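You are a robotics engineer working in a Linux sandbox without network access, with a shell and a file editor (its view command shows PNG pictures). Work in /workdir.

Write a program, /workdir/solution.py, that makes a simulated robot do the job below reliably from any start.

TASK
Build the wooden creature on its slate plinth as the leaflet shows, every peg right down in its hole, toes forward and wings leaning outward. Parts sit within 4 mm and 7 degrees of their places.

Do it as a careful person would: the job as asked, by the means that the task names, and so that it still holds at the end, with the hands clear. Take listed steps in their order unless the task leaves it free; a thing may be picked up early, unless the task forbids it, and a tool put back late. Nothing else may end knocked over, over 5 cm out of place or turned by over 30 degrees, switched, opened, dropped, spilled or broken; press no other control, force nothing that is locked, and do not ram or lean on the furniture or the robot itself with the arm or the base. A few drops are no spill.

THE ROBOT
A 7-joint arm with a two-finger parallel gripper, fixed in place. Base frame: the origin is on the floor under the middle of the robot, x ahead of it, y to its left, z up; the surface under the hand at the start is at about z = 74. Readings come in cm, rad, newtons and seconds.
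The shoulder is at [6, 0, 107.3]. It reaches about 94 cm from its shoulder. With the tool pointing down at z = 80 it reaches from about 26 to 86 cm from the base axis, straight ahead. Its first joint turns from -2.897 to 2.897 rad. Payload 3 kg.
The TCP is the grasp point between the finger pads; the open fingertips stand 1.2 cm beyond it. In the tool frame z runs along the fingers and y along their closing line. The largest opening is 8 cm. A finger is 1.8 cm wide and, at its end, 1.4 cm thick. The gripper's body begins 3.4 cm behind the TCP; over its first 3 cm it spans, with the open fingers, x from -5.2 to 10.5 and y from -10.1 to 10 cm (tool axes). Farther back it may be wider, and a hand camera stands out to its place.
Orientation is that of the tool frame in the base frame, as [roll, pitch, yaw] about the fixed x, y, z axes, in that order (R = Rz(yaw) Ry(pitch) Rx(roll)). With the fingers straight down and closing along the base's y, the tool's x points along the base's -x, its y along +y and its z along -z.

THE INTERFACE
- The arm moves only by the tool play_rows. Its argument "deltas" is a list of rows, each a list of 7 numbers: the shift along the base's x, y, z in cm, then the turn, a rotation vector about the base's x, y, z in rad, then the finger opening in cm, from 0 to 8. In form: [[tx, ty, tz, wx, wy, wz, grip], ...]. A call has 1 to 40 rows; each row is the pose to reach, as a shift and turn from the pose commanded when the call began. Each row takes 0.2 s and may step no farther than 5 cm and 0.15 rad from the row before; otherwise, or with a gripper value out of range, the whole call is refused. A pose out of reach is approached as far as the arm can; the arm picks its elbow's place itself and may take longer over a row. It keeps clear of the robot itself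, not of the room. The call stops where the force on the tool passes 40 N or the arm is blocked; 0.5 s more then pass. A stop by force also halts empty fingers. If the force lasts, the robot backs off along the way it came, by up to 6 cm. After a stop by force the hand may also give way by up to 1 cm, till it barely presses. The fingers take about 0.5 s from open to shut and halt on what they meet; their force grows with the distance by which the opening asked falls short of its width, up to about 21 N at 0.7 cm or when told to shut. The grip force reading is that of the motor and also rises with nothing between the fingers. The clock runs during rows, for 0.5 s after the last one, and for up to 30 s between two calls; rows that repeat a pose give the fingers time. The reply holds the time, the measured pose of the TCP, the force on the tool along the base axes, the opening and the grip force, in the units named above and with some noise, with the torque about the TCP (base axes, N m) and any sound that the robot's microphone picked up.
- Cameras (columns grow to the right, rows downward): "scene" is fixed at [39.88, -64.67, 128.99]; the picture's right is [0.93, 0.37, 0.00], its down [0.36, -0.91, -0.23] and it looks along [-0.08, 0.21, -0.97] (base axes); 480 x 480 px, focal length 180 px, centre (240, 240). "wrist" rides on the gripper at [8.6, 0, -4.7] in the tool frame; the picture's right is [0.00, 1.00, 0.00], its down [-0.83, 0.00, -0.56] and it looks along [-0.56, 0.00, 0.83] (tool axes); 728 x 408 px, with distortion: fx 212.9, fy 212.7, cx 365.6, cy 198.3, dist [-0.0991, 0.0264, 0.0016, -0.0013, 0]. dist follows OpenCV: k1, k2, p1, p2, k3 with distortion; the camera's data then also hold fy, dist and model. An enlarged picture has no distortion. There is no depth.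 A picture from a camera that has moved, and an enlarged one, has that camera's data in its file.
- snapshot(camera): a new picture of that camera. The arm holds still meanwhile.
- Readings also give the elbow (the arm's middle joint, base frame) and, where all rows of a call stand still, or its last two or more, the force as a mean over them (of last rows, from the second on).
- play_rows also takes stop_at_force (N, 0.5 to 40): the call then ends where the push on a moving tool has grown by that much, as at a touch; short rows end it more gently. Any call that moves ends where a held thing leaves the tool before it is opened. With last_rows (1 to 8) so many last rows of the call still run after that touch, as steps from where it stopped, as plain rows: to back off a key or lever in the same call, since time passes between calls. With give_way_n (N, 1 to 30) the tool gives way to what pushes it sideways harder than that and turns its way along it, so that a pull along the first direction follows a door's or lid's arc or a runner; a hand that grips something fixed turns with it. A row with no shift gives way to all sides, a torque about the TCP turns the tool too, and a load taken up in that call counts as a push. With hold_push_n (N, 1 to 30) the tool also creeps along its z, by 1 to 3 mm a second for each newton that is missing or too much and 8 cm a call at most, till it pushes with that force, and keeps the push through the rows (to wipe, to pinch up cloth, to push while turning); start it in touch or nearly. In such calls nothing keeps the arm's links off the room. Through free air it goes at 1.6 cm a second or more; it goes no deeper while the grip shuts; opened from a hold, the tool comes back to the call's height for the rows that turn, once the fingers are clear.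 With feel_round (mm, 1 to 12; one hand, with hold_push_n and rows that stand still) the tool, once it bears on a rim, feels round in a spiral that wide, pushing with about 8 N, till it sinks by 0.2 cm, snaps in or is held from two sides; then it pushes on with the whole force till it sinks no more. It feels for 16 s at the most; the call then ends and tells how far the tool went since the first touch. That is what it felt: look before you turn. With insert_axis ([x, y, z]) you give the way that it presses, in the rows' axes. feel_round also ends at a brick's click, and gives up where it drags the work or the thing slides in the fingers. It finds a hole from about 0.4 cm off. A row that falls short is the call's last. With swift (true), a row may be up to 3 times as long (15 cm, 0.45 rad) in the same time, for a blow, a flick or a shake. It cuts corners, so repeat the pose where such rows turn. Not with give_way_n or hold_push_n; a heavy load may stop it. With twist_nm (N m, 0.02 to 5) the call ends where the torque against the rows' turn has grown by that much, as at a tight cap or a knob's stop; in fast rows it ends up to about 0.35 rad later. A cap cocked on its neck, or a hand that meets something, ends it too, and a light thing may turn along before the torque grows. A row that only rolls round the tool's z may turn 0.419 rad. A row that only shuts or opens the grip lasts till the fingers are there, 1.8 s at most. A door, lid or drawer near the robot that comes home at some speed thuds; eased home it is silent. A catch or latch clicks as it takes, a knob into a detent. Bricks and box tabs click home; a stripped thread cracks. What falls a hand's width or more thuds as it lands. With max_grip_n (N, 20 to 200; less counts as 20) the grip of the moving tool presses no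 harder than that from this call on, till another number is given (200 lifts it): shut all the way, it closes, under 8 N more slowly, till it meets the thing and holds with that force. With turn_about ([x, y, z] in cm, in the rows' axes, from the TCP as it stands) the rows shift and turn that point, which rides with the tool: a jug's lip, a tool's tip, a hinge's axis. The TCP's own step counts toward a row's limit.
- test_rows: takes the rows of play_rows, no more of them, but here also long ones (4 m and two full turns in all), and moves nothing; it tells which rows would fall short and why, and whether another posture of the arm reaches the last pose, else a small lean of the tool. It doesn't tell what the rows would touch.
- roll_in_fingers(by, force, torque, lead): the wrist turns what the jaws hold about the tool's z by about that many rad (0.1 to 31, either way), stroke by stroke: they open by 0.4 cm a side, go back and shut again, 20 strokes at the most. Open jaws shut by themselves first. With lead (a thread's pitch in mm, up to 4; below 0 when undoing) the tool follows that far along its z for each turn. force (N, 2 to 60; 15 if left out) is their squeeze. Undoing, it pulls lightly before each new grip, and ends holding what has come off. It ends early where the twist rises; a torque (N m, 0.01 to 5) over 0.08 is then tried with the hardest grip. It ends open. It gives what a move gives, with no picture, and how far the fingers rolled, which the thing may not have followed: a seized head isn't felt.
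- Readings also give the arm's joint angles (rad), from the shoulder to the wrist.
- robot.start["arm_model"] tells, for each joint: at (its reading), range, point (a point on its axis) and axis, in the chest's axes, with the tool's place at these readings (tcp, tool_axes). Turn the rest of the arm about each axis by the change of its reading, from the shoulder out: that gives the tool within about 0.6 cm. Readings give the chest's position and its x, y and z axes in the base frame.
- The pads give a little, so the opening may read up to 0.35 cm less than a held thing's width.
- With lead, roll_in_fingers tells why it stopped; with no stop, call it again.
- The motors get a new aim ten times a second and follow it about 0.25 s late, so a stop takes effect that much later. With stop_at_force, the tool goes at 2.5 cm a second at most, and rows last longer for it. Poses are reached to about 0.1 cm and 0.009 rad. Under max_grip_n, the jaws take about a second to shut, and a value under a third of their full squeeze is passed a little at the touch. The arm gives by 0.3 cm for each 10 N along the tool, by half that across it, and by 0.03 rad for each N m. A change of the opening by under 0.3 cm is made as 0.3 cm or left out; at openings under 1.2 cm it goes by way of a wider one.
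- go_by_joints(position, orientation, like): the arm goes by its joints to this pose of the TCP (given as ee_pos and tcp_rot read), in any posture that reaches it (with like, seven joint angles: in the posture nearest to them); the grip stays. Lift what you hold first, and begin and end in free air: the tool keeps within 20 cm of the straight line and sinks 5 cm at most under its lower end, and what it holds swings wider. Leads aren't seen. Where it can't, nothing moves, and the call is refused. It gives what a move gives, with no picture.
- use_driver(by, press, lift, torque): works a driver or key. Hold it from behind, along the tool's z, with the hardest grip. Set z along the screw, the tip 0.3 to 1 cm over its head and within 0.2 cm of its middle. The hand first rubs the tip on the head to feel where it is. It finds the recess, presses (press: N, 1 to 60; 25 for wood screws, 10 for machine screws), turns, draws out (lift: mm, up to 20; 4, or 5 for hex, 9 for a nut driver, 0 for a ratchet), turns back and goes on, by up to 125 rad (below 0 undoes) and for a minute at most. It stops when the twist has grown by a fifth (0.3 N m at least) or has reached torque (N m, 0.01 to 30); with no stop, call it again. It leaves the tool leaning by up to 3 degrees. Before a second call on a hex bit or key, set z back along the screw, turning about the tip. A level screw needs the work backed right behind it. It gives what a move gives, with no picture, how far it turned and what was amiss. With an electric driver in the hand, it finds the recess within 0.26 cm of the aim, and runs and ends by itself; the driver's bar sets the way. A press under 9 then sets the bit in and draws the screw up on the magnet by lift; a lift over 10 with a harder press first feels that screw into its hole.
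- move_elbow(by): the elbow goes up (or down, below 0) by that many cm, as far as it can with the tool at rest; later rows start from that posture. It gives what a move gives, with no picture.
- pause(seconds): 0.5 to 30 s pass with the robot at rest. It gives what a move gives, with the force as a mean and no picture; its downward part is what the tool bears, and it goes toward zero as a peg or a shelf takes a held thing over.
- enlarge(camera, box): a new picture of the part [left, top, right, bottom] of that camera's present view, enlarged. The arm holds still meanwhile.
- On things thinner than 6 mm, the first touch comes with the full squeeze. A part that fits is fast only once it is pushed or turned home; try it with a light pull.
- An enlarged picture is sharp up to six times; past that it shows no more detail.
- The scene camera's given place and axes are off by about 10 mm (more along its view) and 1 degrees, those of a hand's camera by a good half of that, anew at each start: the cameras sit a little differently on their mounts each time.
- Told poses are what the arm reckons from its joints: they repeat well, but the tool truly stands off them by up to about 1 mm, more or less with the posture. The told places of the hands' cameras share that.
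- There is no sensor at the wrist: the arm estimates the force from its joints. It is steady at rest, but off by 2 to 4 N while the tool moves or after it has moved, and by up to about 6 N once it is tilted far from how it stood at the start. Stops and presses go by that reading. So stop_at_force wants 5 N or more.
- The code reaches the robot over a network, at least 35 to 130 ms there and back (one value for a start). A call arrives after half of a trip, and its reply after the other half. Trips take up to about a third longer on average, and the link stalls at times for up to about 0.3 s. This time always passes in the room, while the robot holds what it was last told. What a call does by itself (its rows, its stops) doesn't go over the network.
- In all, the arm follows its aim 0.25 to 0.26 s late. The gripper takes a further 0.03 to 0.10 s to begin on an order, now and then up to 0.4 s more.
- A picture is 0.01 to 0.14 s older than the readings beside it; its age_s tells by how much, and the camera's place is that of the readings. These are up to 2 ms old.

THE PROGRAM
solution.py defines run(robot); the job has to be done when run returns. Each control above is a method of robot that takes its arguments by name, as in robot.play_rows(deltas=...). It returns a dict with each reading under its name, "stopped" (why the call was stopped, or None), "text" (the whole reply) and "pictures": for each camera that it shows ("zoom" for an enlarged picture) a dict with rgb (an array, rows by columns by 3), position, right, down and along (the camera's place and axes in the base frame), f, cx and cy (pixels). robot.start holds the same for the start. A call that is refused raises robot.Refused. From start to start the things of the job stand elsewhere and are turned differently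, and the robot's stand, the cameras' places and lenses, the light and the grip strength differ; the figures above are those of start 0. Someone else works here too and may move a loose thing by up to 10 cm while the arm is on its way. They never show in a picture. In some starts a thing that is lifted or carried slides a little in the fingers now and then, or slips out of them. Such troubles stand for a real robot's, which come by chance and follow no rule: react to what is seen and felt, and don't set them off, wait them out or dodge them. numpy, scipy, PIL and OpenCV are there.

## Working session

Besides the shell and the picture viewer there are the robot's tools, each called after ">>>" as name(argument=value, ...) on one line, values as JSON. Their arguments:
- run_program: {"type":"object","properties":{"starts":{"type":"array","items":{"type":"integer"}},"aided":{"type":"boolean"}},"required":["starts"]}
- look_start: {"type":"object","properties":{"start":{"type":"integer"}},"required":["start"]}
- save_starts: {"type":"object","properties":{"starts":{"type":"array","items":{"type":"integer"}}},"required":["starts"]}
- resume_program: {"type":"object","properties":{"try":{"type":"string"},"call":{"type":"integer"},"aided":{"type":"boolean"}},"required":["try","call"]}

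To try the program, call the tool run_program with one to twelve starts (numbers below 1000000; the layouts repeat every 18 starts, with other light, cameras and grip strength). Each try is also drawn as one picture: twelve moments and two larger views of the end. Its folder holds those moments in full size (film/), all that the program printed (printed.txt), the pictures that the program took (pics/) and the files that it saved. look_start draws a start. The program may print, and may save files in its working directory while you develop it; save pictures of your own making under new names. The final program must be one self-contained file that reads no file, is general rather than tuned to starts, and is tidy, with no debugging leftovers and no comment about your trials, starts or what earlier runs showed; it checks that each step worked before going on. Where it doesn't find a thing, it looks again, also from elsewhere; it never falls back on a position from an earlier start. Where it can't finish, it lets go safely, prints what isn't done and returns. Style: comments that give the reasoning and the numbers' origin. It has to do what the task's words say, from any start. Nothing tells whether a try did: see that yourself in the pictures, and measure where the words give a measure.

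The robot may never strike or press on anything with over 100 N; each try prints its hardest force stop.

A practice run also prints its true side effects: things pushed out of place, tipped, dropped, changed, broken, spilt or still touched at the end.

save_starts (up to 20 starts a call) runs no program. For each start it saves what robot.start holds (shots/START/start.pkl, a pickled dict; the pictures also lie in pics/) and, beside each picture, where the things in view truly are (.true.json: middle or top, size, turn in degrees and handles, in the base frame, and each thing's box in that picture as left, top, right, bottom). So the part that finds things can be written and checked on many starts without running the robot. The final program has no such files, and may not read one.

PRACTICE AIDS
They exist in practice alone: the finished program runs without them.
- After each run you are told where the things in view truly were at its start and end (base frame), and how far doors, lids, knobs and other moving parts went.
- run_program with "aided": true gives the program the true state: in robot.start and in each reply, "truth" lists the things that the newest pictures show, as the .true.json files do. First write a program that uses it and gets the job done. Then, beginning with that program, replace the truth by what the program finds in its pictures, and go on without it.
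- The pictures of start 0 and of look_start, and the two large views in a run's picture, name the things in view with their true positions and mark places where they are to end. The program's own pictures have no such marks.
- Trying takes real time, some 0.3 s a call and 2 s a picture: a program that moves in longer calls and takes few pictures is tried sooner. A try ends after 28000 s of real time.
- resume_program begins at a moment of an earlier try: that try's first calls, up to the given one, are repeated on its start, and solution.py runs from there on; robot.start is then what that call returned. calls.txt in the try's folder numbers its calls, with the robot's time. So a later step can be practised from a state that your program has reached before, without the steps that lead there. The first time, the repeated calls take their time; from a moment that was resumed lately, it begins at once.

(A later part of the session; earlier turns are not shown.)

>>> run_program(starts=[2,3,5,7,9,11,13,14,15,17])

```text
start 2: the program ran to its end; ended at 348 s after 313 calls; force stops 0; side effects: model tail is still touched; picture: runs/029_start2/film.png
truly, at the start (base frame, cm): slim front leg middle [65.4, 10.1, 75.3], turned 0.0 degrees; slim front leg middle [66.0, 37.8, 75.3], turned -135.0 degrees; big hind leg middle [68.2, 1.3, 78.0], turned -100.0 degrees; big hind leg middle [71.9, -3.9, 78.0], turned 75.0 degrees; creature body middle [56.0, -8.5, 77.1], turned -90.0 degrees; creature neck middle [73.8, 46.4, 75.8], turned -49.0 degrees; plumed tail middle [75.0, -3.8, 79.7], turned -90.0 degrees; red crest middle [65.0, -20.1, 77.1], turned -90.0 degrees; left wing middle [79.9, -12.1, 74.6], turned -168.0 degrees; right wing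 middle [77.7, 36.7, 75.1], turned 130.0 degrees; yellow ruff middle [56.0, 37.5, 75.9], turned -90.0 degrees; creature head middle [60.5, 26.8, 76.3], turned -78.0 degrees; cream horn middle [50.4, 38.2, 75.1], turned 103.0 degrees
truly, at the end (base frame, cm): slim front leg middle [65.4, 9.3, 75.3], turned -1.0 degrees; slim front leg middle [66.4, 36.9, 75.3], turned -136.0 degrees; big hind leg middle [65.7, 2.2, 76.5], turned -120.0 degrees; big hind leg middle [68.9, -3.9, 75.7], turned 63.0 degrees; creature body middle [55.8, -9.1, 77.1], turned -91.0 degrees; creature neck middle [74.5, 45.2, 75.8], turned -49.0 degrees; plumed tail middle [75.0, -4.3, 79.7], turned -90.0 degrees; red crest middle [64.8, -20.4, 77.1], turned -90.0 degrees; orange crest middle [55.8, -20.8, 76.6], turned -90.0 degrees; left wing middle [79.5, -13.5, 74.6], turned -170.0 degrees; right wing middle [78.2, 35.4, 75.1], turned 128.0 degrees; yellow ruff middle [56.3, 37.0, 75.9], turned -91.0 degrees; creature head middle [60.7, 26.2, 76.3], turned -79.0 degrees; model parts board middle [66.0, 11.7, 75.2], turned -90.0 degrees; slate plinth middle [58.5, 11.4, 75.9], turned -91.0 degrees; creature leaflet middle [93.5, 17.0, 87.3], turned -90.0 degrees
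jolt fast 0.07 [(0.16, 0.95), (0.1, 0.18)]
jolt slow 0.12 [(0.03, 0.95), (0.02, 0.18)]
jolt two 0.1 [(0.01, 0.95), (0.16, 0.19)]
jolt fast 0.13 [(0.39, 0.94), (0.3, 0.18)]
BIG slow 0.38 1.24  {'two': 24, 'fast': 24, 'slow': 22}
wall 523 cpu 13 MB 251

start 3: the program ran to its end; ended at 198 s after 187 calls; force stops 1, the hardest at 40 N; side effects: model tail is still touched; picture: runs/029_start3/film.png
truly, at the start (base frame, cm): slim front leg middle [67.7, -4.1, 75.3], turned 49.0 degrees; slim front leg middle [70.9, 30.9, 75.3], turned 29.0 degrees; big hind leg middle [74.8, 9.9, 78.0], turned -25.0 degrees; big hind leg middle [80.1, -15.8, 78.0], turned -43.0 degrees; creature body middle [56.0, -13.6, 77.1], turned -90.0 degrees; creature neck middle [70.7, 23.5, 75.8], turned -2.0 degrees; plumed tail middle [75.0, -8.8, 79.7], turned -90.0 degrees; red crest middle [65.0, -25.1, 77.1], turned -90.0 degrees; orange crest middle [56.0, -25.6, 76.6], turned -90.0 degrees; left wing middle [76.0, -2.6, 74.9], turned -138.0 degrees; right wing middle [64.1, 34.8, 75.7], turned 0.0 degrees; yellow ruff middle [56.0, 32.5, 75.9], turned -90.0 degrees; creature head middle [44.1, 33.5, 75.7], turned -77.0 degrees; cream horn middle [60.8, 27.7, 75.3], turned -61.0 degrees; cream horn middle [74.0, 47.3, 74.7], turned -58.0 degrees; slate plinth middle [58.5, 7.0, 75.9], turned -90.0 degrees
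truly, at the end (base frame, cm): slim front leg middle [67.7, -4.1, 75.3], turned 49.0 degrees; slim front leg middle [70.9, 30.9, 75.3], turned 29.0 degrees; big hind leg middle [74.8, 9.8, 78.0], turned -25.0 degrees; big hind leg middle [80.1, -15.9, 78.0], turned -43.0 degrees; creature body middle [56.0, -13.6, 77.1], turned -90.0 degrees; creature neck middle [70.7, 23.5, 75.8], turned -2.0 degrees; plumed tail middle [75.0, -8.9, 79.7], turned -90.0 degrees; red crest middle [65.0, -25.1, 77.1], turned -90.0 degrees; orange crest middle [56.0, -25.6, 76.6], turned -90.0 degrees; left wing middle [76.0, -2.7, 74.9], turned -138.0 degrees; right wing middle [64.1, 34.8, 75.7], turned 0.0 degrees; yellow ruff middle [56.0, 32.5, 75.9], turned -90.0 degrees; creature head middle [44.1, 33.5, 75.7], turned -77.0 degrees; model parts board middle [66.0, 7.0, 75.2], turned -90.0 degrees; slate plinth middle [58.5, 7.0, 75.9], turned -90.0 degrees; creature leaflet middle [93.5, 12.0, 87.3], turned -90.0 degrees
jolt slow 0.1 [(0.21, 0.89), (0.04, 0.96)]
BIG two 0.16 1.21 stopped in row 1: the force on the tool passed its limit at 40 N (the  {'slow': 16, 'two': 10, 'fast': 8}
wall 281 cpu 14 MB 250

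start 5: the program ran to its end; ended at 166 s after 147 calls; force stops 0; side effects: model tail is still touched; picture: runs/029_start5/film.png
truly, at the start (base frame, cm): slim front leg middle [79.6, 17.9, 75.3], turned 69.0 degrees; slim front leg middle [70.2, 26.8, 75.3], turned 64.0 degrees; big hind leg middle [79.1, -4.7, 78.0], turned 104.0 degrees; big hind leg middle [73.1, 3.0, 78.0], turned 67.0 degrees; creature body middle [56.0, -18.5, 77.1], turned -90.0 degrees; creature neck middle [61.9, 33.4, 75.8], turned -143.0 degrees; plumed tail middle [75.0, -13.8, 79.7], turned -90.0 degrees; red crest middle [65.0, -30.1, 77.1], turned -90.0 degrees; orange crest middle [56.0, -30.5, 76.6], turned -90.0 degrees; left wing middle [81.7, -25.0, 74.6], turned -142.0 degrees; right wing middle [78.9, 26.1, 74.8], turned -94.0 degrees; yellow ruff middle [56.0, 27.5, 75.9], turned -90.0 degrees; creature head middle [47.6, 3.7, 75.9], turned 27.0 degrees; cream horn middle [51.1, 22.9, 75.3], turned -43.0 degrees; cream horn middle [63.9, 19.4, 75.3], turned -99.0 degrees; folded red t-shirt middle [60.0, -51.4, 77.1], turned -89.0 degrees
truly, at the end (base frame, cm): slim front leg middle [79.7, 17.7, 75.3], turned 69.0 degrees; slim front leg middle [70.3, 26.6, 75.3], turned 64.0 degrees; big hind leg middle [79.1, -5.0, 78.0], turned 104.0 degrees; big hind leg middle [73.2, 2.8, 78.0], turned 67.0 degrees; creature body middle [56.0, -18.7, 77.1], turned -90.0 degrees; creature neck middle [62.0, 33.2, 75.8], turned -143.0 degrees; plumed tail middle [75.1, -13.9, 79.7], turned -90.0 degrees; red crest middle [65.0, -30.2, 77.1], turned -90.0 degrees; orange crest middle [56.0, -30.7, 76.6], turned -90.0 degrees; left wing middle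 [81.7, -25.3, 74.6], turned -142.0 degrees; right wing middle [79.1, 25.9, 74.8], turned -95.0 degrees; yellow ruff middle [56.2, 27.3, 75.9], turned -90.0 degrees; creature head middle [47.6, 3.6, 75.9], turned 26.0 degrees; cream horn middle [51.3, 22.7, 75.3], turned -43.0 degrees; cream horn middle [64.0, 19.3, 75.3], turned -99.0 degrees; model parts board middle [66.1, 1.9, 75.2], turned -90.0 degrees
jolt slow 0.11 [(0.14, 0.68), (0.17, 0.73)]
BIG fast 0.52 1.22  {'slow': 8, 'two': 8, 'fast': 4}
wall 227 cpu 15 MB 250

start 7: the program ran to its end; ended at 157 s after 131 calls; force stops 1, the hardest at 40 N; side effects: model tail is still touched; picture: runs/029_start7/film.png
truly, at the start (base frame, cm): slim front leg middle [75.9, -10.3, 75.3], turned -74.0 degrees; slim front leg middle [70.7, 27.4, 75.3], turned 85.0 degrees; big hind leg middle [68.8, -25.7, 78.0], turned 88.0 degrees; big hind leg middle [70.7, -2.7, 78.0], turned -100.0 degrees; creature body middle [56.0, -28.5, 77.1], turned -90.0 degrees; creature neck middle [79.0, 10.4, 75.8], turned 5.0 degrees; plumed tail middle [75.0, -23.8, 79.7], turned -90.0 degrees; red crest middle [65.0, -40.1, 77.1], turned -90.0 degrees; orange crest middle [56.0, -40.5, 76.6], turned -90.0 degrees; left wing middle [69.9, -32.4, 74.9], turned 9.0 degrees; right wing middle [68.4, 12.5, 74.9], turned -126.0 degrees; yellow ruff middle [56.0, 17.5, 75.9], turned -90.0 degrees; creature head middle [45.6, 22.1, 75.7], turned 9.0 degrees; cream horn middle [45.7, 29.9, 74.7], turned 96.0 degrees; cream horn middle [64.0, 31.3, 74.7], turned 89.0 degrees
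truly, at the end (base frame, cm): slim front leg middle [75.9, -10.4, 75.3], turned -74.0 degrees; slim front leg middle [70.7, 27.3, 75.3], turned 85.0 degrees; big hind leg middle [68.8, -25.9, 78.0], turned 88.0 degrees; big hind leg middle [70.7, -2.9, 78.0], turned -100.0 degrees; creature body middle [56.0, -28.6, 77.1], turned -90.0 degrees; creature neck middle [79.0, 10.3, 75.8], turned 5.0 degrees; plumed tail middle [75.0, -23.8, 79.9], turned -90.0 degrees; red crest middle [65.0, -40.1, 77.1], turned -90.0 degrees; orange crest middle [56.0, -40.6, 76.6], turned -90.0 degrees; left wing middle [69.8, -32.5, 74.9], turned 9.0 degrees; right wing middle [68.4, 12.4, 74.9], turned -126.0 degrees; yellow ruff middle [56.0, 17.5, 75.9], turned -90.0 degrees; creature head middle [45.6, 22.1, 75.7], turned 9.0 degrees; model parts board middle [66.0, -8.0, 75.2], turned -90.0 degrees; slate plinth middle [58.5, -8.0, 75.9], turned -90.0 degrees; creature leaflet middle [93.1, -3.1, 87.3], turned -91.0 degrees
jolt slow 0.09 [(0.17, 0.85), (0.14, 0.89)]
BIG two 0.07 1.19 stopped in row 1: the force on the tool passed its limit at 40 N (the  {'fast': 8, 'slow': 8, 'two': 2}
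wall 215 cpu 13 MB 251

start 9: the program ran to its end; ended at 311 s after 295 calls; force stops 1, the hardest at 129 N; side effects: model tail is still touched; picture: runs/029_start9/film.png
truly, at the start (base frame, cm): slim front leg middle [68.7, 11.1, 75.3], turned 72.0 degrees; slim front leg middle [67.5, 22.0, 75.3], turned 116.0 degrees; big hind leg middle [76.5, 4.9, 78.0], turned 96.0 degrees; big hind leg middle [69.8, -18.4, 78.0], turned 97.0 degrees; creature body middle [56.0, -18.6, 77.1], turned -90.0 degrees; creature neck middle [80.2, 18.2, 75.8], turned -5.0 degrees; plumed tail middle [75.0, -13.8, 79.7], turned -90.0 degrees; red crest middle [65.0, -30.1, 77.1], turned -90.0 degrees; left wing middle [74.6, -28.0, 76.5], turned -66.0 degrees; right wing middle [70.4, 29.2, 75.9], turned 116.0 degrees; yellow ruff middle [56.0, 27.5, 75.9], turned -90.0 degrees; creature head middle [41.4, 25.2, 75.7], turned -15.0 degrees; cream horn middle [56.7, 16.2, 75.3], turned 14.0 degrees; cream horn middle [65.4, 37.0, 75.3], turned -103.0 degrees; folded red t-shirt middle [60.0, -51.5, 77.1], turned -89.0 degrees; folded red t-shirt middle [61.0, -51.1, 75.0], turned -91.0 degrees
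truly, at the end (base frame, cm): slim front leg middle [68.5, 10.6, 75.3], turned 71.0 degrees; slim front leg middle [67.4, 21.5, 75.3], turned 115.0 degrees; big hind leg middle [76.0, 4.1, 78.1], turned 95.0 degrees; big hind leg middle [69.4, -19.0, 78.1], turned 97.0 degrees; creature body middle [55.5, -18.9, 77.1], turned -91.0 degrees; creature neck middle [80.0, 17.5, 75.8], turned -6.0 degrees; plumed tail middle [74.8, -14.1, 80.4], turned -90.0 degrees; red crest middle [64.5, -30.2, 77.1], turned -90.0 degrees; orange crest middle [55.5, -30.6, 76.6], turned -90.0 degrees; left wing middle [73.3, -28.7, 76.2], turned -62.0 degrees; right wing middle [70.3, 28.6, 75.9], turned 117.0 degrees; yellow ruff middle [56.0, 27.1, 75.9], turned -91.0 degrees; creature head middle [41.4, 25.2, 75.7], turned -15.0 degrees; model parts board middle [65.7, 1.9, 75.2], turned -90.0 degrees; slate plinth middle [58.2, 1.7, 75.9], turned -91.0 degrees; creature leaflet middle [93.5, 7.0, 87.3], turned -90.0 degrees
jolt two 0.11 [(0.12, 0.89), (0.06, 0.97)]
jolt fast 0.16 [(0.22, 0.96), (0.41, 0.92)]
BIG two 0.41 1.24 stopped in row 1: the force on the tool passed its limit at 129 N (the {'fast': 24, 'slow': 24, 'two': 17}
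wall 457 cpu 14 MB 251

start 11: the program ran to its end; ended at 313 s after 287 calls; force stops 0; side effects: model tail is still touched; picture: runs/029_start11/film.png
truly, at the start (base frame, cm): slim front leg middle [71.4, -3.9, 75.3], turned -171.0 degrees; slim front leg middle [68.7, 36.7, 74.7], turned -100.0 degrees; big hind leg middle [69.7, 2.1, 78.0], turned -124.0 degrees; big hind leg middle [77.8, 0.5, 78.0], turned 45.0 degrees; creature body middle [56.0, -23.5, 77.1], turned -90.0 degrees; creature neck middle [72.6, 16.1, 75.8], turned -18.0 degrees; plumed tail middle [75.0, -18.8, 79.7], turned -90.0 degrees; red crest middle [65.0, -35.1, 77.1], turned -90.0 degrees; orange crest middle [56.0, -35.5, 76.6], turned -90.0 degrees; left wing middle [72.1, -30.1, 76.1], turned -107.0 degrees; right wing middle [77.5, 25.3, 75.1], turned 150.0 degrees; yellow ruff middle [56.0, 22.5, 75.9], turned -90.0 degrees; creature head middle [49.7, 35.4, 76.1], turned -82.0 degrees; cream horn middle [59.1, 28.0, 75.3], turned 141.0 degrees; cream horn middle [70.9, 26.9, 75.3], turned -134.0 degrees; slate plinth middle [58.5, -3.0, 75.9], turned -90.0 degrees
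truly, at the end (base frame, cm): slim front leg middle [71.6, -4.2, 75.3], turned -172.0 degrees; big hind leg middle [69.8, 1.8, 78.1], turned -123.0 degrees; big hind leg middle [78.0, 0.1, 78.1], turned 45.0 degrees; creature body middle [56.0, -23.8, 77.1], turned -90.0 degrees; creature neck middle [73.0, 15.9, 75.8], turned -16.0 degrees; plumed tail middle [75.2, -19.1, 79.7], turned -90.0 degrees; red crest middle [65.1, -35.4, 77.1], turned -90.0 degrees; orange crest middle [56.1, -35.8, 76.6], turned -90.0 degrees; left wing middle [72.0, -30.1, 76.0], turned -103.0 degrees; right wing middle [77.9, 25.0, 75.1], turned 149.0 degrees; yellow ruff middle [56.4, 22.3, 75.9], turned -91.0 degrees; creature head middle [51.7, 35.1, 76.3], turned -87.0 degrees; model parts board middle [66.3, -3.3, 75.2], turned -90.0 degrees; slate plinth middle [58.8, -3.2, 75.9], turned -91.0 degrees; creature leaflet middle [93.5, 2.0, 87.3], turned -90.0 degrees; blue postcard pack middle [96.2, -46.0, 75.1], turned -93.0 degrees
jolt two 0.11 [(0.16, 0.84), (0.07, 0.96)]
BIG fast 0.34 1.2  {'two': 24, 'fast': 19, 'slow': 16}
wall 448 cpu 14 MB 251

start 13: the program ran to its end; ended at 104 s after 94 calls; force stops 0; side effects: model tail is still touched; picture: runs/029_start13/film.png
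truly, at the start (base frame, cm): slim front leg middle [68.7, 8.6, 75.3], turned -111.0 degrees; slim front leg middle [67.0, 21.8, 75.3], turned -28.0 degrees; big hind leg middle [67.1, -6.6, 78.0], turned 63.0 degrees; big hind leg middle [73.3, -2.8, 78.0], turned -144.0 degrees; creature body middle [56.0, -18.6, 77.1], turned -90.0 degrees; creature neck middle [79.7, 18.1, 75.8], turned -135.0 degrees; plumed tail middle [75.0, -13.8, 79.7], turned -90.0 degrees; red crest middle [65.0, -30.1, 77.1], turned -90.0 degrees; left wing middle [71.3, -24.5, 75.7], turned -170.0 degrees; right wing middle [78.9, 27.9, 75.1], turned -80.0 degrees; yellow ruff middle [56.0, 27.5, 75.9], turned -90.0 degrees; creature head middle [47.6, 34.3, 75.7], turned -176.0 degrees; cream horn middle [56.1, 39.7, 75.3], turned 91.0 degrees; slate plinth middle [58.5, 2.0, 75.9], turned -90.0 degrees
truly, at the end (base frame, cm): slim front leg middle [68.6, 10.5, 75.3], turned -108.0 degrees; slim front leg middle [66.2, 23.3, 75.3], turned -27.0 degrees; big hind leg middle [70.3, -5.6, 75.3], turned 20.0 degrees; big hind leg middle [73.6, -1.4, 75.3], turned -175.0 degrees; creature body middle [57.8, -14.5, 77.1], turned -80.0 degrees; creature neck middle [79.6, 19.5, 75.8], turned -130.0 degrees; plumed tail middle [75.0, -12.3, 80.1], turned -89.0 degrees; red crest middle [65.5, -28.9, 78.0], turned -89.0 degrees; orange crest middle [56.4, -29.6, 76.6], turned -89.0 degrees; left wing middle [73.3, -20.0, 74.9], turned -117.0 degrees; right wing middle [78.5, 29.2, 75.1], turned -81.0 degrees; yellow ruff middle [54.2, 28.8, 75.9], turned -87.0 degrees; creature head middle [44.6, 35.2, 75.7], turned -147.0 degrees; model parts board middle [65.6, 3.2, 75.2], turned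 -89.0 degrees; slate plinth middle [57.9, 4.9, 75.9], turned -84.0 degrees; creature leaflet middle [93.5, 7.0, 87.3], turned -90.0 degrees
BIG fast 0.64 1.12  {'fast': 6}
wall 132 cpu 13 MB 250

start 14: the program ran to its end; ended at 137 s after 129 calls; force stops 1, the hardest at 40 N; side effects: model tail is still touched; picture: runs/029_start14/film.png
truly, at the start (base frame, cm): slim front leg middle [79.8, -2.8, 75.3], turned -100.0 degrees; slim front leg middle [66.8, 24.1, 75.3], turned -100.0 degrees; big hind leg middle [74.1, 6.1, 78.0], turned -166.0 degrees; big hind leg middle [72.9, -0.5, 78.0], turned -54.0 degrees; creature body middle [56.0, -13.6, 77.1], turned -90.0 degrees; creature neck middle [61.7, 27.7, 75.8], turned 89.0 degrees; plumed tail middle [75.0, -8.8, 79.7], turned -90.0 degrees; red crest middle [65.0, -25.1, 77.1], turned -90.0 degrees; orange crest middle [56.0, -25.6, 76.6], turned -90.0 degrees; left wing middle [66.7, -10.1, 75.8], turned 28.0 degrees; right wing middle [80.4, 28.3, 75.3], turned 173.0 degrees; yellow ruff middle [56.0, 32.5, 75.9], turned -90.0 degrees; creature head middle [54.1, 22.0, 76.3], turned -114.0 degrees; cream horn middle [51.9, 45.8, 75.0], turned -5.0 degrees; cream horn middle [79.7, 36.0, 75.3], turned 2.0 degrees; slate plinth middle [58.5, 7.0, 75.9], turned -90.0 degrees
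truly, at the end (base frame, cm): slim front leg middle [79.8, -2.8, 75.3], turned -100.0 degrees; slim front leg middle [66.8, 24.1, 75.3], turned -100.0 degrees; big hind leg middle [74.1, 6.1, 78.0], turned -167.0 degrees; big hind leg middle [72.9, -0.6, 78.0], turned -54.0 degrees; creature body middle [56.0, -13.6, 77.1], turned -90.0 degrees; creature neck middle [61.7, 27.7, 75.8], turned 89.0 degrees; plumed tail middle [75.0, -8.9, 79.7], turned -90.0 degrees; orange crest middle [56.0, -25.6, 76.6], turned -90.0 degrees; left wing middle [66.7, -10.1, 75.7], turned 28.0 degrees; right wing middle [80.4, 28.3, 75.3], turned 172.0 degrees; yellow ruff middle [56.0, 32.5, 75.9], turned -90.0 degrees; creature head middle [54.1, 22.0, 76.3], turned -114.0 degrees; cream horn middle [51.9, 45.8, 75.0], turned -5.0 degrees; cream horn middle [79.7, 36.0, 75.3], turned 2.0 degrees; model parts board middle [66.0, 7.0, 75.2], turned -90.0 degrees; slate plinth middle [58.5, 7.0, 75.9], turned -90.0 degrees
BIG fast 0.04 2.19 stopped in row 1: the force on the tool passed its limit at 40 N (the  {'slow': 8, 'two': 8, 'fast': 1}
wall 196 cpu 14 MB 272

start 15: the program ran to its end; ended at 86 s after 80 calls; force stops 1, the hardest at 40 N; side effects: model tail is still touched; picture: runs/029_start15/film.png
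truly, at the start (base frame, cm): slim front leg middle [71.5, 0.1, 75.3], turned -130.0 degrees; slim front leg middle [61.2, 15.9, 75.3], turned 156.0 degrees; big hind leg middle [67.7, -18.7, 78.0], turned 86.0 degrees; big hind leg middle [68.2, -10.5, 78.0], turned -11.0 degrees; creature body middle [56.0, -23.5, 77.1], turned -90.0 degrees; creature neck middle [72.7, 15.6, 75.8], turned 150.0 degrees; plumed tail middle [75.0, -18.8, 79.7], turned -90.0 degrees; red crest middle [65.0, -35.1, 77.1], turned -90.0 degrees; orange crest middle [56.0, -35.6, 76.6], turned -90.0 degrees; left wing middle [81.5, -28.0, 74.6], turned -134.0 degrees; right wing middle [62.3, 26.1, 75.1], turned -13.0 degrees; yellow ruff middle [56.0, 22.5, 75.9], turned -90.0 degrees; creature head middle [45.4, 12.0, 75.7], turned -136.0 degrees; cream horn middle [55.3, 16.1, 75.3], turned 165.0 degrees; slate plinth middle [58.5, -3.0, 75.9], turned -90.0 degrees; model parts board middle [66.0, -3.0, 75.2], turned -90.0 degrees
truly, at the end (base frame, cm): slim front leg middle [71.5, 0.1, 75.3], turned -130.0 degrees; slim front leg middle [61.2, 15.9, 75.3], turned 156.0 degrees; big hind leg middle [67.7, -18.7, 78.0], turned 86.0 degrees; big hind leg middle [68.3, -10.5, 78.0], turned -11.0 degrees; creature body middle [56.0, -23.6, 77.1], turned -90.0 degrees; creature neck middle [72.7, 15.6, 75.8], turned 150.0 degrees; plumed tail middle [75.1, -18.9, 79.7], turned -90.0 degrees; red crest middle [65.0, -35.1, 77.1], turned -90.0 degrees; orange crest middle [56.0, -35.6, 76.6], turned -90.0 degrees; left wing middle [81.5, -28.0, 74.6], turned -134.0 degrees; right wing middle [62.3, 26.1, 75.1], turned -13.0 degrees; yellow ruff middle [56.0, 22.5, 75.9], turned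 -90.0 degrees; creature head middle [45.4, 12.0, 75.7], turned -136.0 degrees; model parts board middle [66.0, -3.0, 75.2], turned -90.0 degrees; slate plinth middle [58.5, -3.0, 75.9], turned -90.0 degrees; creature leaflet middle [93.1, 3.1, 87.3], turned -90.0 degrees
BIG slow 0.1 1.2 stopped in row 1: the force on the tool passed its limit at 40 N (the  {'slow': 2}
wall 109 cpu 12 MB 250

start 17: the program ran to its end; ended at 223 s after 207 calls; force stops 1, the hardest at 40 N; side effects: model tail is still touched; picture: runs/029_start17/film.png
truly, at the start (base frame, cm): slim front leg middle [75.1, 0.4, 75.3], turned 85.0 degrees; slim front leg middle [70.3, 36.1, 75.3], turned -86.0 degrees; big hind leg middle [69.3, -2.9, 78.0], turned 49.0 degrees; big hind leg middle [71.5, 10.2, 78.0], turned -10.0 degrees; creature body middle [56.0, -13.5, 77.1], turned -90.0 degrees; creature neck middle [70.4, 40.9, 75.8], turned -69.0 degrees; plumed tail middle [75.0, -8.8, 79.7], turned -90.0 degrees; red crest middle [65.0, -25.1, 77.1], turned -90.0 degrees; orange crest middle [56.0, -25.5, 76.6], turned -90.0 degrees; left wing middle [72.6, -15.4, 74.9], turned -34.0 degrees; right wing middle [81.4, 44.9, 75.2], turned -61.0 degrees; yellow ruff middle [56.0, 32.5, 75.9], turned -90.0 degrees; creature head middle [38.7, 32.5, 75.7], turned -122.0 degrees; cream horn middle [49.3, 21.3, 74.7], turned -78.0 degrees; slate plinth middle [58.5, 7.0, 75.9], turned -90.0 degrees; model parts board middle [66.0, 7.0, 75.2], turned -90.0 degrees
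truly, at the end (base frame, cm): slim front leg middle [75.1, 0.3, 75.3], turned 85.0 degrees; slim front leg middle [70.3, 36.0, 75.3], turned -86.0 degrees; big hind leg middle [69.4, -3.0, 78.0], turned 49.0 degrees; big hind leg middle [71.6, 10.1, 78.0], turned -10.0 degrees; creature body middle [56.0, -13.6, 77.1], turned -90.0 degrees; creature neck middle [70.4, 40.8, 75.8], turned -69.0 degrees; plumed tail middle [75.0, -8.9, 79.7], turned -90.0 degrees; red crest middle [65.0, -25.1, 77.1], turned -90.0 degrees; orange crest middle [56.0, -25.5, 76.6], turned -90.0 degrees; left wing middle [72.6, -15.6, 74.9], turned -34.0 degrees; right wing middle [81.5, 44.8, 75.2], turned -61.0 degrees; yellow ruff middle [56.1, 32.5, 75.9], turned -90.0 degrees; creature head middle [38.7, 32.5, 75.7], turned -122.0 degrees; model parts board middle [66.1, 7.0, 75.2], turned -90.0 degrees; slate plinth middle [58.5, 7.0, 75.9], turned -90.0 degrees; creature leaflet middle [93.5, 12.0, 87.3], turned -90.0 degrees
jolt fast 0.11 [(0.03, 0.93), (0.11, 0.86)]
BIG two 0.15 1.19 stopped in row 1: the force on the tool passed its limit at 40 N (the  {'slow': 16, 'two': 14, 'fast': 8}
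wall 320 cpu 13 MB 250
```

```bash
cd /workdir; ls; wc -l dev/src/*.py; cat dev/x_close.py
```

```text
dev
pics
runs
shots
solution.py
start0
   256 dev/src/10_geometry.py
   185 dev/src/20_models.py
   384 dev/src/30_vision.py
   360 dev/src/40_planning.py
   281 dev/src/50_arm.py
   228 dev/src/60_workshop.py
   194 dev/src/70_routes.py
   195 dev/src/80_handling.py
   226 dev/src/90_run.py
  2309 total
def _run(robot):
    shop=Workshop(robot); b=Builder(shop); arm=shop.arm; shop.find_plinth(); shop.update(shop.survey_views())
    t=next(p for p in shop.parts if p.shape is TAIL); views=b.inspect(t); H=shop.heights(without=t)
    here=b.router.start(t,H); here.costs+=9*(here.grasps.dev_pinches!=3); m=Move(here,here); h=Hand(shop,t,m); tool=t.T@m.on_part
    arm.set_grip(2.84); arm.travel(h.backed_off(tool,2.84),shop.heights(),[tool]); arm.move(tool,.3,stop_at_force=7); arm.settle(tool)
    rng=np.random.default_rng(int(abs(arm.T[0,3])*1000)); n={}
    def shot(): return shop.camera.shoot(carry(arm.T,(0,0,8)),30)
    v=shot(); loose=[p for p in shop.things() if not p.takes and not p.into and p is not t]
    loose=sorted(loose,key=lambda p:-len(visible_edges(v,p.shape,p.T,shop.things(without=p))[0]))[:2]
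    def track(v,reach):
        out=[]
        for p in loose:
            T,a=fit(p.shape,p.T,[v],shop.things(without=p),reach,(1,1,.001,.001,.001,.1)); out.append((round(apart(T,p.T)[0],2),round(a,2))); p.T=T
        return out
    first=track(v,(.5,.3,.15)); rows=lambda g,**k: arm.note(robot.play_rows(deltas=[[0,0,0,0,0,0,g]]*2,**k))
    for block in range(30):
        mode=['fast','slow','two'][(block+int(abs(tool[1,3])*100))%3]; worst=0
        for k in range(8):
            arm.move(tool@pose(rng.normal(0,1,3)*(.12,.04,.12),turn(rng.normal(0,.006,3)))); a=arm.T
            if mode=='fast': rows(0,max_grip_n=200)
            if mode=='slow': rows(0,max_grip_n=20)
            if mode=='two': rows(1.6,max_grip_n=200); rows(1.0)
            worst=max(worst,apart(a,arm.T)[0]); n[mode]=n.get(mode,0)+1
            if arm.stopped or arm.opening<.9 or worst>.3: print('BIG',mode,round(worst,2),arm.opening,(arm.stopped or '')[:70],n); return
            rows(2.84)
        now=track(shot(),(.5,.3,.15)); log(mode,worst,now)
        if any(d>.1 and g>.4 or g<.6*f[1] for (d,g),f in zip(now,first)):
            print('jolt',mode,round(worst,2),[(float(d),g) for d,g in now])
            if all(g<.6*f[1] for (d,g),f in zip(now,first)): break
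    print(n)
```

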